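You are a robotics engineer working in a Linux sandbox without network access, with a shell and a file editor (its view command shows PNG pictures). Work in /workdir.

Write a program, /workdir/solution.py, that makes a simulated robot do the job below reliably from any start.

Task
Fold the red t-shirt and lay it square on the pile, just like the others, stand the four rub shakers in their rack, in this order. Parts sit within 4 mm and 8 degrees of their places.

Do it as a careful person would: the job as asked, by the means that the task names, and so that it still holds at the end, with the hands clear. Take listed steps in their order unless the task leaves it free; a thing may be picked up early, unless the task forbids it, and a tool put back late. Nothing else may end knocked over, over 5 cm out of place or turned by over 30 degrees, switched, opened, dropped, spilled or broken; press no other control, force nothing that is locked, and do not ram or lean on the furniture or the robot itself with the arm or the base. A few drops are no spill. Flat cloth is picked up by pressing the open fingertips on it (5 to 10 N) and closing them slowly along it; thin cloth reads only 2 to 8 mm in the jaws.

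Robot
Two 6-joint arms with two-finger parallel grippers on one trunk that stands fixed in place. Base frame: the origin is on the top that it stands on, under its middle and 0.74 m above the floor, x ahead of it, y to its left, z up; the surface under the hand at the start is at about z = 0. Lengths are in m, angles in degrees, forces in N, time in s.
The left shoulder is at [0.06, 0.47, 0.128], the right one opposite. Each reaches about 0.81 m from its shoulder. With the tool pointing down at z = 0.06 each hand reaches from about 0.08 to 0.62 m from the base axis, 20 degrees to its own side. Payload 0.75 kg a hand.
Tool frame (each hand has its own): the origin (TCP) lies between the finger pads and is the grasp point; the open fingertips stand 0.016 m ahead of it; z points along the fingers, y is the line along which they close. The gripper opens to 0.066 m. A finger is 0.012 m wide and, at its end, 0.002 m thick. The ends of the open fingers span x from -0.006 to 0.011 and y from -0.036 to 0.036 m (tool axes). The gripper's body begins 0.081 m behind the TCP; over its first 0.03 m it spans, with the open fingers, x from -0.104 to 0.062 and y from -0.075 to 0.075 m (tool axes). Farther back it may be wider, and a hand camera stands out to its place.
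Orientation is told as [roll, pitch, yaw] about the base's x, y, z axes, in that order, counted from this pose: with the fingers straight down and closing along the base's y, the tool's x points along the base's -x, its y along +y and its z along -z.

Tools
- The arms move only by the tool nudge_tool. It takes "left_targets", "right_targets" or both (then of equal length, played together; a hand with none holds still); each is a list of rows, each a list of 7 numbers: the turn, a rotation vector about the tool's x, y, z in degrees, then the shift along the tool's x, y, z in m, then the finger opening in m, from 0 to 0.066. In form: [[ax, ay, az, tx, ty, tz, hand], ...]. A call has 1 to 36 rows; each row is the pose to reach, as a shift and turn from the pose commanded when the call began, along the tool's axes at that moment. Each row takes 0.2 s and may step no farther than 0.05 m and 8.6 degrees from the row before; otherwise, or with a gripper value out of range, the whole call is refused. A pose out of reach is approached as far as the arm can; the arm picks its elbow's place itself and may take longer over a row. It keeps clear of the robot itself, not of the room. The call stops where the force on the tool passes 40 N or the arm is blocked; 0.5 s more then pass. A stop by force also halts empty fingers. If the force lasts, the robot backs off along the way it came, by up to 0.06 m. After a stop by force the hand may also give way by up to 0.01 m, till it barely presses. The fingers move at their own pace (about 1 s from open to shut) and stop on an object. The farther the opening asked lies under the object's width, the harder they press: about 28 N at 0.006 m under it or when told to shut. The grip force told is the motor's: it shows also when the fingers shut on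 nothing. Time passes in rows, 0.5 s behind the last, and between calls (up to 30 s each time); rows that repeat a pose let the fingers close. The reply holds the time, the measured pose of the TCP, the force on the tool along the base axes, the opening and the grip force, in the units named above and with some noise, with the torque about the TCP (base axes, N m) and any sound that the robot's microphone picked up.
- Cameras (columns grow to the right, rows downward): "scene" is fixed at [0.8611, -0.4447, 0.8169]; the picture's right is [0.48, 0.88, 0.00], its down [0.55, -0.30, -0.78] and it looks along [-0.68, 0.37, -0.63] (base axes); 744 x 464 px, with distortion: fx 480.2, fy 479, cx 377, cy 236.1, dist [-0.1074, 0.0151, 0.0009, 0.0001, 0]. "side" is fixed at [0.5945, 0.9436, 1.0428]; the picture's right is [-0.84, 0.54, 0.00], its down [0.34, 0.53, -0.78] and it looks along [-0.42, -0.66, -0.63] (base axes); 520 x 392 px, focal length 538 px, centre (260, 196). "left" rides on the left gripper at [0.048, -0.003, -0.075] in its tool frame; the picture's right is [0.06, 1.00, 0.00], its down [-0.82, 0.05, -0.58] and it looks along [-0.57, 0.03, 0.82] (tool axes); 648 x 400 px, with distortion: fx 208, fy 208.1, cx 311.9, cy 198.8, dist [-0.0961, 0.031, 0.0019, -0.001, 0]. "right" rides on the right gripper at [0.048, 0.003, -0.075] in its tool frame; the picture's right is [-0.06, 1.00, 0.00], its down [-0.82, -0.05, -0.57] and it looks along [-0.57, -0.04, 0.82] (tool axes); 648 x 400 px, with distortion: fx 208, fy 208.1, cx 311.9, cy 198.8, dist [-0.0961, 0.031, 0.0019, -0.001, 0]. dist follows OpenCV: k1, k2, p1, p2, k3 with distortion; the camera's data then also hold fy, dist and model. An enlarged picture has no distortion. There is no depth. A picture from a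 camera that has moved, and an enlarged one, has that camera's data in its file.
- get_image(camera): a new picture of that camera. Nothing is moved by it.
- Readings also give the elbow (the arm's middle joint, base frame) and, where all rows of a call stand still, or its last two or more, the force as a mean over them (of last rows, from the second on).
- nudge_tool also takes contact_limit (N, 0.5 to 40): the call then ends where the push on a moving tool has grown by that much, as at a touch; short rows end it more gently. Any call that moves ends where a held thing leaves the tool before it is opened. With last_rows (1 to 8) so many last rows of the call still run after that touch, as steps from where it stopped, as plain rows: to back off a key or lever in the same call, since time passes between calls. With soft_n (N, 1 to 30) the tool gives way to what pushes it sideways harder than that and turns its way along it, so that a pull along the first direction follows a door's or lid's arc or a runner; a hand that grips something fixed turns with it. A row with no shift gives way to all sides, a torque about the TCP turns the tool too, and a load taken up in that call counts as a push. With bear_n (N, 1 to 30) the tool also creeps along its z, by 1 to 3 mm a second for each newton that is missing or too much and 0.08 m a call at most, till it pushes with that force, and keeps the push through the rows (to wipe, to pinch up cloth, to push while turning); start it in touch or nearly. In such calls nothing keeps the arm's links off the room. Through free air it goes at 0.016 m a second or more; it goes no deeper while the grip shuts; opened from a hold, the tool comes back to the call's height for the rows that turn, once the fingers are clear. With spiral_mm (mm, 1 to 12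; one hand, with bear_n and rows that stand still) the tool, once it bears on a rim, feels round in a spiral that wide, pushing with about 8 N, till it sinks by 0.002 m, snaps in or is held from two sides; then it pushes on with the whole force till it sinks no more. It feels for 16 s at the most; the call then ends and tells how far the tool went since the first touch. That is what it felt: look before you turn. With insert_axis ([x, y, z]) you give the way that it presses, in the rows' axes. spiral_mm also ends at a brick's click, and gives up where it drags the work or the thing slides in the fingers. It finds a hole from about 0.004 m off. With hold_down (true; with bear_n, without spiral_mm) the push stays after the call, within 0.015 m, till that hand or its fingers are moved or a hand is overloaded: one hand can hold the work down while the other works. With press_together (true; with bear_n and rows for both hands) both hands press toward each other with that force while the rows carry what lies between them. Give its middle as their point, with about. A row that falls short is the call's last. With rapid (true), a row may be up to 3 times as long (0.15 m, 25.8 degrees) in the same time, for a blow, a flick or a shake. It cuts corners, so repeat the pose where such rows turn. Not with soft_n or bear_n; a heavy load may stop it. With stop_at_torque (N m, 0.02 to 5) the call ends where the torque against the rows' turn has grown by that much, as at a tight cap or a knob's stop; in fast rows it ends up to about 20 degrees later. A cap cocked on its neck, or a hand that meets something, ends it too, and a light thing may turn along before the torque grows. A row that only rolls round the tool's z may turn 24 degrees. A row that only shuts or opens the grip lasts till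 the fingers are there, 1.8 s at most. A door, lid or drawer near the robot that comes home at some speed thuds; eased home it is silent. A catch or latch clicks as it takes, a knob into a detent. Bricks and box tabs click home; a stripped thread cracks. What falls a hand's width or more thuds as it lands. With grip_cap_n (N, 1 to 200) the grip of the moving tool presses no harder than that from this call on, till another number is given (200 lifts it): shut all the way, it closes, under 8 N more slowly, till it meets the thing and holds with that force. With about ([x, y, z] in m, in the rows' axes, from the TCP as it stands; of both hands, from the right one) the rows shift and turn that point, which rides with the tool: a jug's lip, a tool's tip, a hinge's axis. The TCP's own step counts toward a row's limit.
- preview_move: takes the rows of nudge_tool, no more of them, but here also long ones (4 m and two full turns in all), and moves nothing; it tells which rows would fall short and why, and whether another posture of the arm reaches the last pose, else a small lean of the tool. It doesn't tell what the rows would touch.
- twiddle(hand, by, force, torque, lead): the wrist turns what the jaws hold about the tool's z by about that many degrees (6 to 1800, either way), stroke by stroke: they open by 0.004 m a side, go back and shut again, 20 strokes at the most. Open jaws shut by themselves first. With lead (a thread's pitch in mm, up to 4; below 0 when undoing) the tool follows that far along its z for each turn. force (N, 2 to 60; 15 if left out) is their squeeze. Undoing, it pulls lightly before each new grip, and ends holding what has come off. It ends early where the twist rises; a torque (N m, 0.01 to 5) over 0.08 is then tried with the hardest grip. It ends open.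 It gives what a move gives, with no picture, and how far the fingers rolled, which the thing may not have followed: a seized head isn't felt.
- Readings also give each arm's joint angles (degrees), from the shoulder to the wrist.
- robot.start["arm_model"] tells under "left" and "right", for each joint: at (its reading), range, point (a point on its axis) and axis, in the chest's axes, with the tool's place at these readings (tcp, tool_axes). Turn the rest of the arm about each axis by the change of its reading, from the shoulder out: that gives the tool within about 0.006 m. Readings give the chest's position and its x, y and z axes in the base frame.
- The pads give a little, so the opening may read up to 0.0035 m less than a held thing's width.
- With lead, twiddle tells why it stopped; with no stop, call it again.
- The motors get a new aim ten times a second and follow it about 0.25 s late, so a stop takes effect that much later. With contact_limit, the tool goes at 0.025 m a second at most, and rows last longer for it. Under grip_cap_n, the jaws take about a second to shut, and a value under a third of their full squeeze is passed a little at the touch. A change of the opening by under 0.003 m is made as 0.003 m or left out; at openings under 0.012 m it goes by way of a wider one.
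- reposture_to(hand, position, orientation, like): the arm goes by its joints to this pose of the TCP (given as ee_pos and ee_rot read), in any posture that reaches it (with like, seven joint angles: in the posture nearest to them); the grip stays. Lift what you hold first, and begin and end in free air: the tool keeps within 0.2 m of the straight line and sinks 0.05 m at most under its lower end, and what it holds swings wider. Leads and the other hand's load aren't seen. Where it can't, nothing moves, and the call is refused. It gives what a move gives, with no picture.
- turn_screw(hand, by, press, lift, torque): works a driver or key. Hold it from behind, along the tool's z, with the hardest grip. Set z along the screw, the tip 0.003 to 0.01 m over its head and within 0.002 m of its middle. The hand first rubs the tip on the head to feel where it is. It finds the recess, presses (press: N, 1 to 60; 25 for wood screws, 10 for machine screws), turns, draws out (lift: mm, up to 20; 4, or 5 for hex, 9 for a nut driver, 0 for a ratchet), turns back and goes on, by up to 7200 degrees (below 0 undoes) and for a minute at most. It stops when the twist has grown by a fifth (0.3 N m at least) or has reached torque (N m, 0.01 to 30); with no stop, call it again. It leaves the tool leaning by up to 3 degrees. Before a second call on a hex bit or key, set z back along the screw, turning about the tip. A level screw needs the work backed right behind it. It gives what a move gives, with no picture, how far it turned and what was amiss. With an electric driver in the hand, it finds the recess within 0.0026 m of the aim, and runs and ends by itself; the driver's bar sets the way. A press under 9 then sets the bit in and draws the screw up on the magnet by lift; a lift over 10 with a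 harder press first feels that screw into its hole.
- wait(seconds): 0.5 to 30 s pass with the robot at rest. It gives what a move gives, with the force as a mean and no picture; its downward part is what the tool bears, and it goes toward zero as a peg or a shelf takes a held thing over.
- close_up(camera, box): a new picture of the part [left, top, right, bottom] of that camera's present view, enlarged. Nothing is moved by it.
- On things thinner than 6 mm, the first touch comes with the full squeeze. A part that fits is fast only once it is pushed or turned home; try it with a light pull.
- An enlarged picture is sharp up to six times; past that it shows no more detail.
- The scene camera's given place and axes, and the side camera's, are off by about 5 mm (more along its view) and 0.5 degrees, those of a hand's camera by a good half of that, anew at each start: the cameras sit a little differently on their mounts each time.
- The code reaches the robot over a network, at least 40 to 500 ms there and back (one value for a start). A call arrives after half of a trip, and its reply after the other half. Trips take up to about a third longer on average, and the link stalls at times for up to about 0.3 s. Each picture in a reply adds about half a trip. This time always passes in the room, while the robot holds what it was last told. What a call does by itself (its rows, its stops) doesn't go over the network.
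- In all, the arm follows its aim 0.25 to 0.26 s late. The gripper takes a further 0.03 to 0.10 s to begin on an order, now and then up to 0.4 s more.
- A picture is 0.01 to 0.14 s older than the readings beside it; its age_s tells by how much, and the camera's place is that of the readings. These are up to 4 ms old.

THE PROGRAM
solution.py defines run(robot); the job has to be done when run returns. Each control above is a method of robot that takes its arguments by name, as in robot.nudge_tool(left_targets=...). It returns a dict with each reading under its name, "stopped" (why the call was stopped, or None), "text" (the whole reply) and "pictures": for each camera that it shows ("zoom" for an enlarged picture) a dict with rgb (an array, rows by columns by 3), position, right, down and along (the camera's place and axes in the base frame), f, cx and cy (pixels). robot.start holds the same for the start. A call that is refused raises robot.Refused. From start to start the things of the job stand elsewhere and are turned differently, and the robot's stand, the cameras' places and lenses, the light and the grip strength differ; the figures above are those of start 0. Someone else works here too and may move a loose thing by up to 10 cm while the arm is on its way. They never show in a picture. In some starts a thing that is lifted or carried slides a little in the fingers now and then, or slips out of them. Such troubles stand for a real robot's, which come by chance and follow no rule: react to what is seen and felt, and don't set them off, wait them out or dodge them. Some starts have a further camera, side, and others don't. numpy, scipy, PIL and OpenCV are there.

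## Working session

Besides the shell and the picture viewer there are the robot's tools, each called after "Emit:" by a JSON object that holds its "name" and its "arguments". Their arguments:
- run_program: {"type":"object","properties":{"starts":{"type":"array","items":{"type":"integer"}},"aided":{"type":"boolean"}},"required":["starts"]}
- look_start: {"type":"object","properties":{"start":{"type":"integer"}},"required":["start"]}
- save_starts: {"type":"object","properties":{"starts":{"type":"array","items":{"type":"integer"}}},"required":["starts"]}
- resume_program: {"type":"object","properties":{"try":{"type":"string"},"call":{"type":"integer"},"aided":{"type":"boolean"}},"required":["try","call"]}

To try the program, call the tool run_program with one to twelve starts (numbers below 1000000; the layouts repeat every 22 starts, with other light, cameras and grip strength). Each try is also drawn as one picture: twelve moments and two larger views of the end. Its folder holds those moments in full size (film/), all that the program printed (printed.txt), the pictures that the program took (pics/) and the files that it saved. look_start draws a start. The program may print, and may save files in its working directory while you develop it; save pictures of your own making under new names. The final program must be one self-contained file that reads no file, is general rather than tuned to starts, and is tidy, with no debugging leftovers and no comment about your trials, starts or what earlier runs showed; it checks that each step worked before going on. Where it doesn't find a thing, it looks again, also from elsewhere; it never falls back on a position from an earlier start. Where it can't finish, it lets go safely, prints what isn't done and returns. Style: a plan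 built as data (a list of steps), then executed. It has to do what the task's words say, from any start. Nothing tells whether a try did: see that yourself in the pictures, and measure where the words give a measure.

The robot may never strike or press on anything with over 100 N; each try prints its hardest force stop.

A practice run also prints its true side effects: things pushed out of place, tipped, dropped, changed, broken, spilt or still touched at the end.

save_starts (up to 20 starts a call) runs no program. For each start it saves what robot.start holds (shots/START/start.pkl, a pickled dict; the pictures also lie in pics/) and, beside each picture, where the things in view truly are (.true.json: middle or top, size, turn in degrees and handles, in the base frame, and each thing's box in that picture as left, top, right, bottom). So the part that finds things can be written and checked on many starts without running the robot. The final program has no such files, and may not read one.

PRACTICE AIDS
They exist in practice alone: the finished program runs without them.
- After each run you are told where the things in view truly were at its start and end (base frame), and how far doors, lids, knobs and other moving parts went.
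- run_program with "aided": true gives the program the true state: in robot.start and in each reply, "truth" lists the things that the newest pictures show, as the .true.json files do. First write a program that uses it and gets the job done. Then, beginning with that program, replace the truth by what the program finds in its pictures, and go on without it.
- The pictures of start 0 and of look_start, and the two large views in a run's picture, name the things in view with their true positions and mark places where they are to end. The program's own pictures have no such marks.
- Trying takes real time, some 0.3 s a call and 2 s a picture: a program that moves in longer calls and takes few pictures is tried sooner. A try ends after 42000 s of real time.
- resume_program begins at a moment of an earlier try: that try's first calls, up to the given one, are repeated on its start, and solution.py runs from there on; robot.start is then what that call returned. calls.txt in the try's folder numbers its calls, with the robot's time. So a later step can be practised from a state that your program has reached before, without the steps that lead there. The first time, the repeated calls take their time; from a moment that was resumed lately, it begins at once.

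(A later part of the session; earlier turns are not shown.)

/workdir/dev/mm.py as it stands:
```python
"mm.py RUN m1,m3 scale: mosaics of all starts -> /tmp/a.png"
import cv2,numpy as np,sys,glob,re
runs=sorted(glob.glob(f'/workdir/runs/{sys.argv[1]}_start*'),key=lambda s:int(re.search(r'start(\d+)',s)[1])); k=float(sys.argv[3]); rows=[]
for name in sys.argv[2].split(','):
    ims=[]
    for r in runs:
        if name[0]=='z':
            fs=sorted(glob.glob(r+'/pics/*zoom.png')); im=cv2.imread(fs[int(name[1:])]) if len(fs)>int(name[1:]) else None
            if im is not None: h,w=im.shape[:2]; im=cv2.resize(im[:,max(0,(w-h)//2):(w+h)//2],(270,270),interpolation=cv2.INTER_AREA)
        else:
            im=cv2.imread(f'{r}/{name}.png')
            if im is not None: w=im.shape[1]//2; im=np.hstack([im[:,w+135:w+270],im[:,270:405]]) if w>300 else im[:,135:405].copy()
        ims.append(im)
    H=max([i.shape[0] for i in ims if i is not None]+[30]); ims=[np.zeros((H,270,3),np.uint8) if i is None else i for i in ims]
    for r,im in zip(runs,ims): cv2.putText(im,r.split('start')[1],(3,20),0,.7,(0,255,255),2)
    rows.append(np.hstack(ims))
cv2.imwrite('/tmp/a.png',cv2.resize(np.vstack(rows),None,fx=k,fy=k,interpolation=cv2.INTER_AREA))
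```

Emit:
{"name": "run_program", "arguments": {"starts": [0,22,2,24,6,28,7,29,14,21], "aided": true}}

```text
start 0: the program ran to its end; ended at 236 s after 139 calls; force stops 0; side effects: crew pile was pushed out of place; crew pile was pushed out of place; picture: runs/015_start0/film.png
truly, at the start (base frame, m): red t-shirt middle [0.305, -0.05, 0.002], its own corners (two of the hem, then the upper outer ends) [[0.505, 0.107, 0.002], [0.515, -0.194, 0.003], [0.212, -0.284, 0.003], [0.196, 0.176, 0.003]], the middle of its top edge [0.125, -0.057, 0.002], 100% lying open; rub shaker middle [0.208, -0.424, 0.046], turned 27.0 degrees; rub shaker middle [0.227, -0.566, 0.046], turned 57.0 degrees; rub shaker middle [0.006, 0.283, 0.046], turned -51.0 degrees; rub shaker middle [0.117, 0.256, 0.046], turned -150.0 degrees; folded red t-shirt middle [0.355, 0.302, 0.051], turned 73.0 degrees; display rack middle [0.36, -0.395, 0.014], turned 90.0 degrees; folded red t-shirt middle [0.363, 0.301, 0.03], turned 74.0 degrees; folded red t-shirt middle [0.359, 0.308, 0.01], turned 71.0 degrees
truly, at the end (base frame, m): red t-shirt middle [0.388, 0.229, 0.062], its own corners (two of the hem, then the upper outer ends) [[0.293, 0.345, 0.003], [0.369, 0.36, 0.005], [0.484, 0.162, 0.042], [0.437, 0.165, 0.075]], the middle of its top edge [0.319, 0.132, 0.048], 36% lying open; rub shaker middle [0.208, -0.424, 0.046], turned 27.0 degrees; rub shaker middle [0.227, -0.566, 0.046], turned 57.0 degrees; rub shaker middle [0.006, 0.283, 0.046], turned -51.0 degrees; rub shaker middle [0.117, 0.256, 0.046], turned -150.0 degrees; display rack middle [0.36, -0.395, 0.014], turned 90.0 degrees; folded red t-shirt middle [0.377, 0.232, 0.051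], turned 72.0 degrees; folded red t-shirt middle [0.449, 0.188, 0.03], turned 66.0 degrees; folded red t-shirt middle [0.44, 0.201, 0.01], turned 70.0 degrees

start 22: the program ran to its end; ended at 271 s after 147 calls; force stops 0; side effects: none; picture: runs/015_start22/film.png
truly, at the start (base frame, m): red t-shirt middle [0.305, -0.05, 0.002], its own corners (two of the hem, then the upper outer ends) [[0.505, 0.108, 0.002], [0.515, -0.194, 0.003], [0.212, -0.284, 0.003], [0.196, 0.176, 0.003]], the middle of its top edge [0.125, -0.056, 0.002], 100% lying open; rub shaker middle [0.208, -0.424, 0.046], turned 27.0 degrees; rub shaker middle [0.227, -0.565, 0.046], turned 57.0 degrees; rub shaker middle [0.006, 0.283, 0.046], turned -51.0 degrees; rub shaker middle [0.117, 0.256, 0.046], turned -150.0 degrees; display rack middle [0.36, -0.395, 0.014], turned 90.0 degrees; folded red t-shirt middle [0.354, 0.302, 0.051], turned 73.0 degrees; folded red t-shirt middle [0.363, 0.301, 0.03], turned 74.0 degrees; folded red t-shirt middle [0.359, 0.308, 0.01], turned 71.0 degrees
truly, at the end (base frame, m): red t-shirt middle [0.393, 0.271, 0.072], its own corners (two of the hem, then the upper outer ends) [[0.274, 0.229, 0.074], [0.283, 0.323, 0.075], [0.387, 0.294, 0.066], [0.391, 0.315, 0.074]], the middle of its top edge [0.32, 0.287, 0.067], 32% lying open; rub shaker middle [0.208, -0.424, 0.046], turned 27.0 degrees; rub shaker middle [0.227, -0.565, 0.046], turned 57.0 degrees; rub shaker middle [0.006, 0.283, 0.046], turned -51.0 degrees; rub shaker middle [0.117, 0.256, 0.046], turned -150.0 degrees; display rack middle [0.36, -0.395, 0.014], turned 90.0 degrees; folded red t-shirt middle [0.365, 0.278, 0.051], turned 83.0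 degrees; folded red t-shirt middle [0.372, 0.278, 0.03], turned 84.0 degrees; folded red t-shirt middle [0.366, 0.283, 0.01], turned 82.0 degrees

start 2: the program ran to its end; ended at 200 s after 122 calls; force stops 0; side effects: none; picture: runs/015_start2/film.png
truly, at the start (base frame, m): red t-shirt middle [0.305, -0.05, 0.002], its own corners (two of the hem, then the upper outer ends) [[0.505, 0.107, 0.002], [0.515, -0.194, 0.003], [0.212, -0.284, 0.003], [0.196, 0.176, 0.003]], the middle of its top edge [0.125, -0.057, 0.002], 100% lying open; rub shaker middle [0.198, -0.483, 0.046], turned -76.0 degrees; rub shaker middle [0.199, -0.374, 0.046], turned -17.0 degrees; rub shaker middle [0.111, 0.206, 0.046], turned -147.0 degrees; rub shaker middle [0.11, 0.336, 0.046], turned 127.0 degrees; folded red t-shirt middle [0.39, 0.347, 0.051], turned 81.0 degrees; folded red t-shirt middle [0.397, 0.346, 0.03], turned 82.0 degrees; display rack middle [0.36, -0.395, 0.014], turned 90.0 degrees; folded red t-shirt middle [0.392, 0.353, 0.01], turned 79.0 degrees
truly, at the end (base frame, m): red t-shirt middle [0.407, 0.33, 0.073], its own corners (two of the hem, then the upper outer ends) [[0.308, 0.275, 0.068], [0.317, 0.397, 0.067], [0.38, 0.372, 0.07], [0.377, 0.373, 0.082]], the middle of its top edge [0.322, 0.341, 0.067], 27% lying open; rub shaker middle [0.198, -0.483, 0.046], turned -76.0 degrees; rub shaker middle [0.199, -0.374, 0.046], turned -17.0 degrees; rub shaker middle [0.111, 0.206, 0.046], turned -147.0 degrees; rub shaker middle [0.11, 0.336, 0.046], turned 127.0 degrees; folded red t-shirt middle [0.396, 0.327, 0.051], turned 85.0 degrees; display rack middle [0.36, -0.395, 0.014], turned 90.0 degrees; folded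 red t-shirt middle [0.402, 0.327, 0.03], turned 86.0 degrees; folded red t-shirt middle [0.397, 0.332, 0.01], turned 84.0 degrees

start 24: the program ran to its end; ended at 268 s after 151 calls; force stops 0; side effects: none; picture: runs/015_start24/film.png
truly, at the start (base frame, m): red t-shirt middle [0.305, -0.05, 0.002], its own corners (two of the hem, then the upper outer ends) [[0.505, 0.107, 0.002], [0.515, -0.194, 0.003], [0.212, -0.284, 0.003], [0.196, 0.176, 0.003]], the middle of its top edge [0.125, -0.057, 0.002], 100% lying open; rub shaker middle [0.198, -0.483, 0.046], turned -76.0 degrees; rub shaker middle [0.199, -0.374, 0.046], turned -17.0 degrees; rub shaker middle [0.111, 0.206, 0.046], turned -147.0 degrees; rub shaker middle [0.11, 0.336, 0.046], turned 127.0 degrees; folded red t-shirt middle [0.39, 0.347, 0.051], turned 81.0 degrees; folded red t-shirt middle [0.397, 0.346, 0.03], turned 82.0 degrees; folded red t-shirt middle [0.392, 0.353, 0.01], turned 79.0 degrees; display rack middle [0.36, -0.395, 0.014], turned 90.0 degrees
truly, at the end (base frame, m): red t-shirt middle [0.427, 0.32, 0.073], its own corners (two of the hem, then the upper outer ends) [[0.319, 0.284, 0.084], [0.325, 0.36, 0.076], [0.422, 0.301, 0.066], [0.425, 0.356, 0.074]], the middle of its top edge [0.343, 0.317, 0.073], 29% lying open; rub shaker middle [0.198, -0.483, 0.046], turned -76.0 degrees; rub shaker middle [0.199, -0.374, 0.046], turned -17.0 degrees; rub shaker middle [0.111, 0.206, 0.046], turned -147.0 degrees; rub shaker middle [0.11, 0.336, 0.046], turned 127.0 degrees; display rack middle [0.36, -0.395, 0.014], turned 90.0 degrees; folded red t-shirt middle [0.402, 0.322, 0.051], turned 88.0 degrees; folded red t-shirt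 middle [0.407, 0.322, 0.03], turned 89.0 degrees; folded red t-shirt middle [0.401, 0.328, 0.01], turned 86.0 degrees

start 6: the program ran to its end; ended at 241 s after 120 calls; force stops 0; side effects: none; picture: runs/015_start6/film.png
truly, at the start (base frame, m): red t-shirt middle [0.305, 0.05, 0.002], its own corners (two of the hem, then the upper outer ends) [[0.505, 0.207, 0.002], [0.515, -0.094, 0.003], [0.212, -0.184, 0.003], [0.196, 0.276, 0.003]], the middle of its top edge [0.125, 0.043, 0.002], 100% lying open; rub shaker middle [0.351, -0.422, 0.046], turned 36.0 degrees; rub shaker middle [0.027, -0.323, 0.046], turned -27.0 degrees; rub shaker middle [0.209, 0.529, 0.046], turned 155.0 degrees; rub shaker middle [0.032, 0.225, 0.046], turned -40.0 degrees; display rack middle [0.36, -0.295, 0.014], turned 90.0 degrees; folded red t-shirt middle [0.389, 0.408, 0.051], turned 82.0 degrees; folded red t-shirt middle [0.396, 0.408, 0.03], turned 84.0 degrees; folded red t-shirt middle [0.391, 0.414, 0.01], turned 81.0 degrees
truly, at the end (base frame, m): red t-shirt middle [0.419, 0.4, 0.073], its own corners (two of the hem, then the upper outer ends) [[0.307, 0.363, 0.068], [0.316, 0.466, 0.065], [0.381, 0.396, 0.066], [0.376, 0.424, 0.075]], the middle of its top edge [0.351, 0.404, 0.067], 30% lying open; rub shaker middle [0.351, -0.422, 0.046], turned 36.0 degrees; rub shaker middle [0.027, -0.323, 0.046], turned -27.0 degrees; rub shaker middle [0.209, 0.529, 0.046], turned 155.0 degrees; rub shaker middle [0.032, 0.225, 0.046], turned -40.0 degrees; folded red t-shirt middle [0.401, 0.385, 0.051], turned 86.0 degrees; folded red t-shirt middle [0.406, 0.385, 0.03], turned 87.0 degrees; folded red t-shirt middle [0.4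, 0.39, 0.01], turned 84.0 degrees; display rack middle [0.36, -0.295, 0.014], turned 90.0 degrees

start 28: the program ran to its end; ended at 300 s after 150 calls; force stops 0; side effects: none; picture: runs/015_start28/film.png
truly, at the start (base frame, m): red t-shirt middle [0.305, 0.05, 0.002], its own corners (two of the hem, then the upper outer ends) [[0.505, 0.207, 0.002], [0.515, -0.094, 0.003], [0.212, -0.184, 0.003], [0.196, 0.276, 0.003]], the middle of its top edge [0.125, 0.043, 0.002], 100% lying open; rub shaker middle [0.351, -0.422, 0.046], turned 36.0 degrees; rub shaker middle [0.027, -0.323, 0.046], turned -27.0 degrees; rub shaker middle [0.209, 0.529, 0.046], turned 155.0 degrees; rub shaker middle [0.032, 0.225, 0.046], turned -40.0 degrees; display rack middle [0.36, -0.295, 0.014], turned 90.0 degrees; folded red t-shirt middle [0.389, 0.408, 0.051], turned 82.0 degrees; folded red t-shirt middle [0.396, 0.408, 0.03], turned 84.0 degrees; folded red t-shirt middle [0.391, 0.414, 0.01], turned 81.0 degrees
truly, at the end (base frame, m): red t-shirt middle [0.427, 0.386, 0.074], its own corners (two of the hem, then the upper outer ends) [[0.328, 0.365, 0.07], [0.332, 0.42, 0.076], [0.429, 0.39, 0.066], [0.421, 0.43, 0.074]], the middle of its top edge [0.337, 0.401, 0.073], 27% lying open; rub shaker middle [0.351, -0.422, 0.046], turned 36.0 degrees; rub shaker middle [0.027, -0.323, 0.046], turned -27.0 degrees; rub shaker middle [0.209, 0.529, 0.046], turned 155.0 degrees; rub shaker middle [0.032, 0.225, 0.046], turned -40.0 degrees; folded red t-shirt middle [0.402, 0.379, 0.051], turned 88.0 degrees; folded red t-shirt middle [0.407, 0.379, 0.03], turned 89.0 degrees; folded red t-shirt middle [0.402, 0.385, 0.01], turned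 86.0 degrees; display rack middle [0.36, -0.295, 0.014], turned 90.0 degrees

start 7: the program ran to its end; ended at 221 s after 117 calls; force stops 0; side effects: crew pile was pushed out of place; picture: runs/015_start7/film.png
truly, at the start (base frame, m): red t-shirt middle [0.319, -0.055, 0.002], its own corners (two of the hem, then the upper outer ends) [[0.52, 0.101, 0.002], [0.528, -0.2, 0.002], [0.224, -0.288, 0.003], [0.212, 0.172, 0.003]], the middle of its top edge [0.139, -0.06, 0.002], 100% lying open; rub shaker middle [0.066, -0.306, 0.046], turned -34.0 degrees; rub shaker middle [0.21, -0.403, 0.046], turned 54.0 degrees; rub shaker middle [0.054, 0.335, 0.046], turned 129.0 degrees; rub shaker middle [0.125, 0.191, 0.046], turned 137.0 degrees; display rack middle [0.36, -0.395, 0.014], turned 90.0 degrees; folded red t-shirt middle [0.39, 0.308, 0.051], turned 84.0 degrees; folded red t-shirt middle [0.396, 0.308, 0.03], turned 85.0 degrees; folded red t-shirt middle [0.391, 0.314, 0.01], turned 82.0 degrees
truly, at the end (base frame, m): red t-shirt middle [0.409, 0.24, 0.071], its own corners (two of the hem, then the upper outer ends) [[0.295, 0.181, 0.067], [0.325, 0.305, 0.059], [0.424, 0.249, 0.066], [0.405, 0.3, 0.069]], the middle of its top edge [0.338, 0.294, 0.069], 28% lying open; rub shaker middle [0.066, -0.306, 0.046], turned -34.0 degrees; rub shaker middle [0.21, -0.403, 0.046], turned 54.0 degrees; rub shaker middle [0.054, 0.335, 0.046], turned 129.0 degrees; rub shaker middle [0.125, 0.191, 0.046], turned 137.0 degrees; display rack middle [0.36, -0.395, 0.014], turned 90.0 degrees; folded red t-shirt middle [0.395, 0.202, 0.051], turned 90.0 degrees; folded red t-shirt middle [0.401, 0.202, 0.03], turned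 91.0 degrees; folded red t-shirt middle [0.394, 0.208, 0.01], turned 88.0 degrees

start 29: the program ran to its end; ended at 267 s after 144 calls; force stops 0; side effects: none; picture: runs/015_start29/film.png
truly, at the start (base frame, m): red t-shirt middle [0.319, -0.055, 0.002], its own corners (two of the hem, then the upper outer ends) [[0.52, 0.101, 0.002], [0.528, -0.2, 0.002], [0.224, -0.288, 0.003], [0.212, 0.172, 0.003]], the middle of its top edge [0.139, -0.06, 0.002], 100% lying open; rub shaker middle [0.066, -0.306, 0.046], turned -34.0 degrees; rub shaker middle [0.21, -0.403, 0.046], turned 54.0 degrees; rub shaker middle [0.054, 0.335, 0.046], turned 129.0 degrees; rub shaker middle [0.125, 0.191, 0.046], turned 137.0 degrees; display rack middle [0.36, -0.395, 0.014], turned 90.0 degrees; folded red t-shirt middle [0.39, 0.308, 0.051], turned 84.0 degrees; folded red t-shirt middle [0.396, 0.308, 0.03], turned 85.0 degrees; folded red t-shirt middle [0.391, 0.314, 0.01], turned 82.0 degrees
truly, at the end (base frame, m): red t-shirt middle [0.416, 0.297, 0.072], its own corners (two of the hem, then the upper outer ends) [[0.325, 0.272, 0.071], [0.332, 0.354, 0.069], [0.392, 0.359, 0.07], [0.378, 0.323, 0.08]], the middle of its top edge [0.32, 0.297, 0.069], 29% lying open; rub shaker middle [0.066, -0.306, 0.046], turned -34.0 degrees; rub shaker middle [0.21, -0.403, 0.046], turned 54.0 degrees; rub shaker middle [0.054, 0.335, 0.046], turned 129.0 degrees; rub shaker middle [0.125, 0.191, 0.046], turned 137.0 degrees; display rack middle [0.36, -0.395, 0.014], turned 90.0 degrees; folded red t-shirt middle [0.395, 0.294, 0.051], turned 87.0 degrees; folded red t-shirt middle [0.4, 0.294, 0.03], turned 89.0 degrees; folded red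 t-shirt middle [0.395, 0.299, 0.01], turned 86.0 degrees

start 14: the program ran to its end; ended at 243 s after 143 calls; force stops 0; side effects: crew pile was pushed out of place; picture: runs/015_start14/film.png
truly, at the start (base frame, m): red t-shirt middle [0.305, -0.05, 0.002], its own corners (two of the hem, then the upper outer ends) [[0.505, 0.108, 0.002], [0.515, -0.194, 0.003], [0.212, -0.284, 0.003], [0.196, 0.176, 0.003]], the middle of its top edge [0.125, -0.056, 0.002], 100% lying open; rub shaker middle [0.232, -0.478, 0.046], turned 170.0 degrees; rub shaker middle [0.157, -0.369, 0.046], turned -166.0 degrees; rub shaker middle [0.212, 0.449, 0.046], turned 123.0 degrees; rub shaker middle [0.121, 0.278, 0.046], turned -7.0 degrees; display rack middle [0.36, -0.395, 0.014], turned 90.0 degrees; folded red t-shirt middle [0.404, 0.277, 0.051], turned 92.0 degrees; folded red t-shirt middle [0.409, 0.275, 0.03], turned 93.0 degrees; folded red t-shirt middle [0.403, 0.282, 0.01], turned 90.0 degrees
truly, at the end (base frame, m): red t-shirt middle [0.397, 0.124, 0.068], its own corners (two of the hem, then the upper outer ends) [[0.352, 0.028, 0.011], [0.264, 0.099, 0.011], [0.368, 0.054, 0.086], [0.363, 0.167, 0.094]], the middle of its top edge [0.383, 0.252, 0.065], 32% lying open; rub shaker middle [0.232, -0.478, 0.046], turned 170.0 degrees; rub shaker middle [0.157, -0.369, 0.046], turned -166.0 degrees; rub shaker middle [0.212, 0.449, 0.046], turned 123.0 degrees; rub shaker middle [0.121, 0.278, 0.046], turned -7.0 degrees; display rack middle [0.36, -0.395, 0.014], turned 90.0 degrees; folded red t-shirt middle [0.429, 0.146, 0.051], turned 72.0 degrees; folded red t-shirt middle [0.424, 0.155, 0.03], turned 76.0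 degrees; folded red t-shirt middle [0.418, 0.163, 0.01], turned 74.0 degrees

start 21: the program ran to its end; ended at 276 s after 153 calls; force stops 0; side effects: none; picture: runs/015_start21/film.png
truly, at the start (base frame, m): red t-shirt middle [0.295, -0.048, 0.002], its own corners (two of the hem, then the upper outer ends) [[0.495, 0.109, 0.002], [0.505, -0.192, 0.002], [0.202, -0.282, 0.003], [0.186, 0.178, 0.003]], the middle of its top edge [0.115, -0.055, 0.002], 100% lying open; rub shaker middle [0.136, -0.321, 0.046], turned -69.0 degrees; rub shaker middle [0.248, -0.574, 0.046], turned -96.0 degrees; rub shaker middle [0.195, 0.406, 0.046], turned -167.0 degrees; rub shaker middle [0.097, 0.26, 0.046], turned -81.0 degrees; display rack middle [0.36, -0.395, 0.014], turned 90.0 degrees; folded red t-shirt middle [0.363, 0.284, 0.051], turned 81.0 degrees; folded red t-shirt middle [0.37, 0.283, 0.03], turned 82.0 degrees; folded red t-shirt middle [0.365, 0.29, 0.01], turned 80.0 degrees
truly, at the end (base frame, m): red t-shirt middle [0.381, 0.272, 0.071], its own corners (two of the hem, then the upper outer ends) [[0.272, 0.233, 0.071], [0.273, 0.343, 0.067], [0.367, 0.305, 0.066], [0.348, 0.3, 0.08]], the middle of its top edge [0.308, 0.277, 0.067], 32% lying open; rub shaker middle [0.136, -0.321, 0.046], turned -69.0 degrees; rub shaker middle [0.248, -0.574, 0.046], turned -96.0 degrees; rub shaker middle [0.195, 0.406, 0.046], turned -167.0 degrees; rub shaker middle [0.097, 0.26, 0.046], turned -81.0 degrees; display rack middle [0.36, -0.395, 0.014], turned 90.0 degrees; folded red t-shirt middle [0.371, 0.267, 0.051], turned 86.0 degrees; folded red t-shirt middle [0.377, 0.267, 0.03], turned 87.0 degrees; folded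 red t-shirt middle [0.371, 0.272, 0.01], turned 85.0 degrees
```

```bash
cd /workdir; for n in 0 22 2 24 6 28 7 29 14 21; do head -1 runs/015_start$n/log.txt | cut -c1-60,100-200; grep -h "^T \(turned\|laid\|back\)\|stop\|TROUB" runs/015_start$n/log.txt | sed 's/corners //; s/, /,/g' | cut -c1-200; done; python3 dev/mm.py 015 m3,m4,z0,m5 0.68
```

```text
0 {'SLEEVE_END': (0.106, -0.015), 'SHOULDER_GRIP': (0.008, 0': 'P1', 'BACK': 7}
T turned [[229,-122],[260,3],[-105,87],[-88,-87]] hem [[-74,-90],[-105,60]] neck [235,-70] top 0.041 slabs [177,32,-13.5] [[118,305],[112,311]]
T laid [[81,-126],[139,-25],[-61,116],[-130,-13]] hem [[-123,22],[-78,69]] neck [-23,-113] top 0.108 slabs [411,63,-3.0] [[64,-11],[45,-4]]
T back [[35,-136],[142,-23],[-20,141],[-123,76]] hem [[-115,82],[-47,119]] neck [-24,-113] top 0.104 slabs [377,232,-18.0] [[82,-20],[69,-10]]
22 {'SLEEVE_END': (0.116, -0.013), 'SLEEVE_ARC': (-0.02, 1.14), 'SHOULDER_END': 0.015, 'P': 'P1', 'BACK': 14}
T turned [[-92,-89],[101,-79],[101,91],[-92,80]] hem [[-87,-35],[-86,26]] neck [-61,0] top 0.039 slabs [182,34,3.3] [[196,256],[193,263]]
T laid [[-83,-104],[110,-92],[104,77],[-85,76]] hem [[-80,-58],[-86,30]] neck [-39,-12] top 0.098 slabs [415,48,0.0] [[6,0],[-1,6]]
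T back [[103,-90],[105,77],[-85,78],[-84,-103]] hem [[-84,-60],[-87,35]] neck [-46,3] top 0.1 slabs [365,278,-7.0] [[7,1],[0,5]]
2 {'SLEEVE_END': (0.106, -0.015), 'SHOULDER_GRIP': (0.016, 0 'P2', 'BACK': 14}
T turned [[-80,-84],[100,-76],[89,83],[-82,82]] hem [[-77,-74],[-78,64]] neck [-73,7] top 0.039 slabs [180,43,5.2] [[243,282],[239,289]]
T laid [[-86,-85],[99,-81],[94,73],[-85,88]] hem [[-83,-61],[-84,61]] neck [-71,-9] top 0.095 slabs [422,46,0.0] [[5,0],[-1,6]]
T back [[94,-79],[93,75],[-84,91],[-86,-83]] hem [[-83,-59],[-85,63]] neck [-75,7] top 0.095 slabs [396,327,-5.0] [[6,1],[1,5]]
24 {'SLEEVE_END': (0.116, -0.013), 'SLEEVE_ARC': (-0.02, 1.14), 'SHOULDER_END': 0.015, 'P': 'P2', 'BACK': 7}
T turned [[-87,-85],[100,-79],[98,84],[-84,92]] hem [[-77,-35],[-81,37]] neck [-69,-7] top 0.042 slabs [181,40,4.6] [[239,287],[235,295]]
T laid [[-85,-90],[110,-83],[104,77],[-80,83]] hem [[-82,-42],[-78,29]] neck [-55,-18] top 0.097 slabs [419,50,0.0] [[5,0],[-1,6]]
T back [[105,-80],[104,78],[-80,87],[-86,-89]] hem [[-82,-41],[-78,35]] neck [-59,-7] top 0.096 slabs [402,322,-2.0] [[5,0],[-1,6]]
6 {'SLEEVE_END': (0.106, -0.015), 'SHOULDER_GRIP': (0.008, 0': 'P3', 'BACK': 14}
T turned [[91,-87],[95,74],[-95,76],[-96,-86]] hem [[-93,-74],[-90,61]] neck [-78,7] top 0.034 slabs [188,46,-4.5] [[179,377],[173,383]]
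T laid [[-87,-77],[103,-73],[104,86],[-91,93]] hem [[-91,-31],[-91,66]] neck [-47,1] top 0.102 slabs [413,41,-1.0] [[5,1],[-1,6]]
T back [[100,-69],[102,90],[-91,97],[-89,-74]] hem [[-92,-29],[-90,75]] neck [-51,15] top 0.1 slabs [401,385,-4.0] [[5,0],[-1,5]]
28 {'SLEEVE_END': (0.116, -0.013), 'SLEEVE_ARC': (-0.02, 1.1), 'SHOULDER_END': 0.02, 'P': 'P3', 'BACK': 7}
T turned [[79,-89],[91,81],[-87,88],[-93,-84]] hem [[-90,-33],[-82,26]] neck [-82,5] top 0.036 slabs [180,40,-2.6] [[199,378],[194,384]]
T laid [[99,-89],[107,83],[-67,91],[-79,-75]] hem [[-73,-20],[-71,35]] neck [-64,2] top 0.094 slabs [417,42,0.0] [[6,0],[-1,6]]
T back [[91,-86],[108,83],[-67,94],[-81,-73]] hem [[-73,-17],[-71,39]] neck [-66,20] top 0.101 slabs [402,379,-2.0] [[5,0],[0,6]]
7 {'SLEEVE_END': (0.106, -0.015), 'SHOULDER_GRIP': (0.008, 0': 'P4', 'BACK': 4}
T turned [[-90,-92],[92,-87],[94,74],[-92,83]] hem [[-88,-79],[-90,58]] neck [-62,15] top 0.037 slabs [184,41,3.3] [[227,255],[222,261]]
T laid [[104,-92],[108,68],[-75,80],[-85,-91]] hem [[-85,-63],[-75,27]] neck [-58,6] top 0.094 slabs [413,44,0.0] [[5,1],[-1,7]]
T back [[48,-63],[115,81],[-60,120],[-103,-48]] hem [[-100,-21],[-70,103]] neck [-57,92] top 0.116 slabs [395,202,0.0] [[6,0],[-1,6]]
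29 {'SLEEVE_END': (0.116, -0.013), 'SLEEVE_ARC': (-0.02, 1.1), 'SHOULDER_END': 0.02, 'P': 'P4', 'BACK': 20}
T turned [[-83,-91],[96,-85],[85,80],[-79,92]] hem [[-78,-38],[-77,34]] neck [-87,-6] top 0.038 slabs [186,36,4.6] [[232,254],[227,261]]
T laid [[-53,-103],[108,-81],[101,84],[-55,98]] hem [[-69,-26],[-65,55]] neck [-71,-9] top 0.093 slabs [414,41,0.0] [[6,1],[-1,7]]
T back [[105,-81],[101,86],[-57,98],[-60,-95]] hem [[-69,-26],[-66,57]] neck [-75,-1] top 0.092 slabs [395,294,-3.0] [[5,0],[0,5]]
14 {'SLEEVE_END': (0.106, -0.015), 'SHOULDER_GRIP': (0.008, P': 'P1', 'BACK': 10, 'FOLD_GRIP': (0.022, 0.015, 0.054)}
T turned [[106,-81],[97,75],[-88,94],[-105,-79]] hem [[-100,-60],[-87,76]] neck [32,54] top 0.053 slabs [178,53,-23.4] [[124,296],[115,300]]
T laid [[-37,-151],[86,-65],[8,27],[-156,-78]] hem [[-59,-126],[-146,-96]] neck [-52,-9] top 0.123 slabs [449,39,-7.0] [[-12,7],[-20,12]]
T back [[-9,-151],[57,33],[-85,83],[-151,-88]] hem [[-37,-136],[-142,-96]] neck [-77,87] top 0.11 slabs [429,146,-18.0] [[-8,7],[-16,13]]
21 {'SLEEVE_END': (0.116, -0.013), 'SLEEVE_ARC': (-0.02, 1.14), 'SHOULDER_END': 0.015, 'P': 'P4', 'BACK': 10, 'FOLD_GRIP': (0.013, 0.015, 0.046)}
T turned [[-100,-85],[84,-84],[92,76],[-97,86]] hem [[-95,-33],[-92,33]] neck [-63,13] top 0.034 slabs [179,38,4.0] [[208,232],[203,239]]
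T laid [[-96,-93],[94,-85],[93,73],[-96,90]] hem [[-95,-43],[-102,63]] neck [-62,-8] top 0.094 slabs [408,42,0.0] [[5,0],[-2,6]]
T back [[-95,-90],[91,-80],[95,76],[-99,88]] hem [[-96,-41],[-103,69]] neck [-64,6] top 0.093 slabs [371,267,-4.0] [[6,0],[0,5]]
```

View /tmp/a.png

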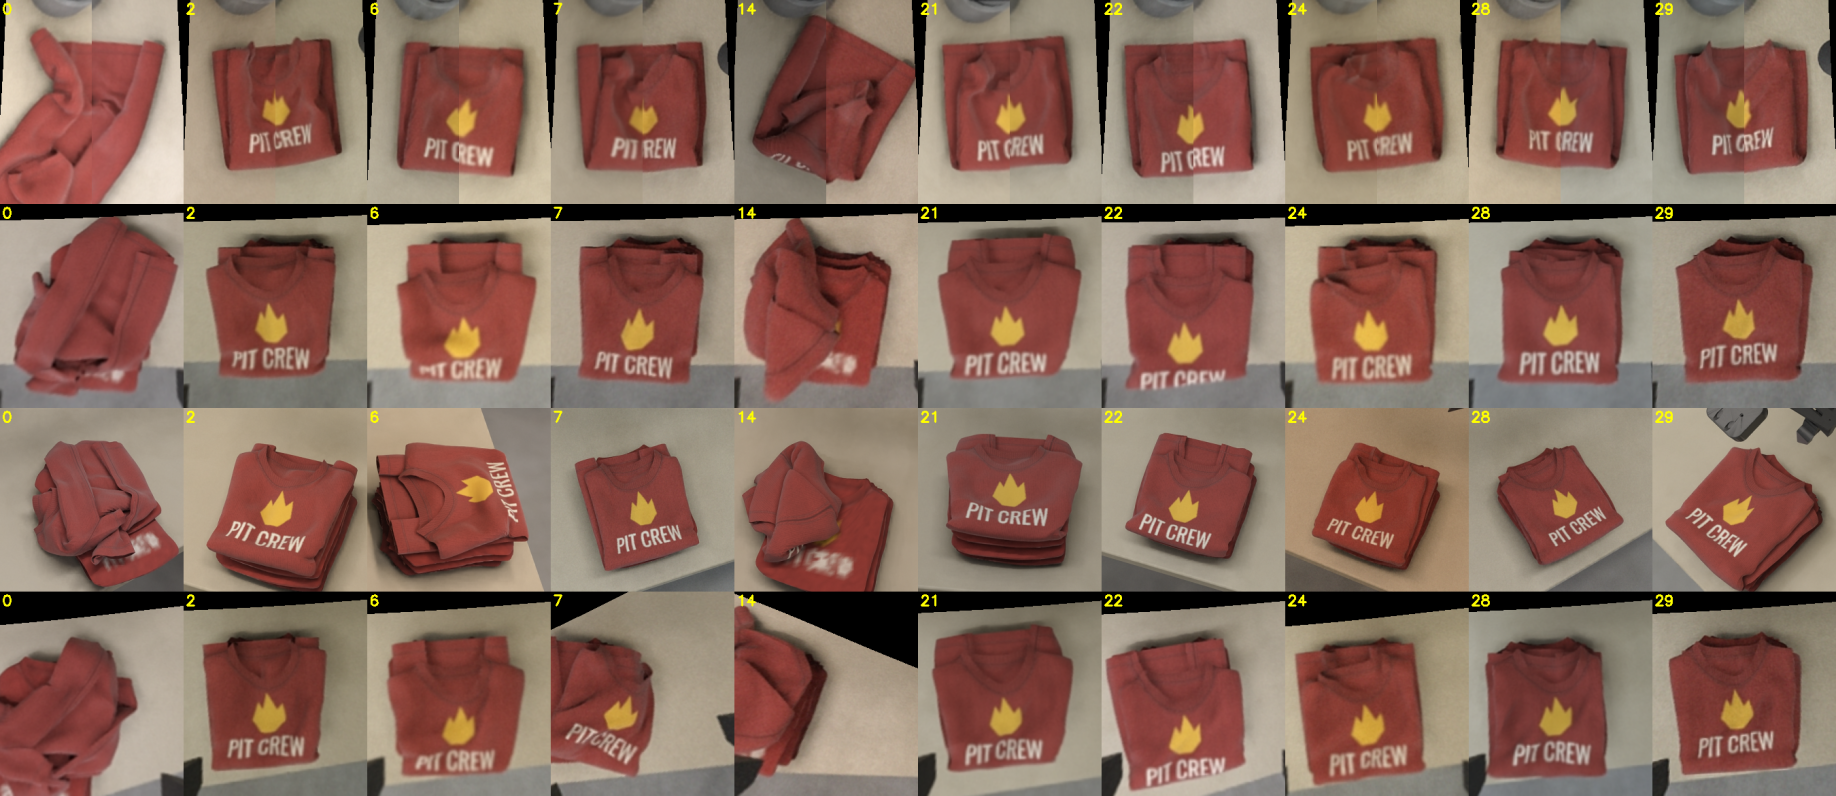

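```bash
cd /workdir; ls dev; wc -l dev/*.py
```

```text
D.py
L.py
a_geom.py
b_arm.py
c_view.py
cal.py
cs.py
d_cal.py
des.py
e1.py
e2.py
e3.py
e_cloth.py
f_find.py
fake.py
fit.pkl
fr.py
g_shake.py
h_shirt.py
lay.py
lib0.py
mk
mkr
mm.py
ms.py
ov.py
reg.py
reg2.py
reg3.py
sag.py
sh.py
sheet.py
t1.py
t10.py
t11.py
t12.py
t13.py
t14.py
t15.py
t16.py
t17.py
t18.py
t2.py
t3.py
t4.py
t5.py
t6.py
t7.py
t8.py
t9.py
u.py
x1.py
x2.py
x3.py
x4.py
x5.py
x6.py
x7.py
x8.py
x9.py
x_dev.py
zs.py
    11 dev/D.py
    11 dev/L.py
   106 dev/a_geom.py
   288 dev/b_arm.py
   105 dev/c_view.py
    60 dev/cal.py
    11 dev/cs.py
   122 dev/d_cal.py
    43 dev/des.py
    19 dev/e1.py
    23 dev/e2.py
    20 dev/e3.py
    51 dev/e_cloth.py
   126 dev/f_find.py
    30 dev/fake.py
    19 dev/fr.py
   316 dev/g_shake.py
   272 dev/h_shirt.py
    18 dev/lay.py
   107 dev/lib0.py
    17 dev/mm.py
    12 dev/ms.py
    15 dev/ov.py
    44 dev/reg.py
    28 dev/reg2.py
    33 dev/reg3.py
    21 dev/sag.py
    12 dev/sh.py
    11 dev/sheet.py
    14 dev/t1.py
    12 dev/t10.py
     9 dev/t11.py
    10 dev/t12.py
    11 dev/t13.py
    19 dev/t14.py
     5 dev/t15.py
     7 dev/t16.py
    12 dev/t17.py
    10 dev/t18.py
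    22 dev/t2.py
    12 dev/t3.py
    17 dev/t4.py
    13 dev/t5.py
    10 dev/t6.py
    19 dev/t7.py
    18 dev/t8.py
    16 dev/t9.py
    23 dev/u.py
    24 dev/x1.py
    64 dev/x2.py
    16 dev/x3.py
    11 dev/x4.py
    73 dev/x5.py
    43 dev/x6.py
    29 dev/x7.py
    26 dev/x8.py
    34 dev/x9.py
    56 dev/x_dev.py
     8 dev/zs.py
  2594 total
```

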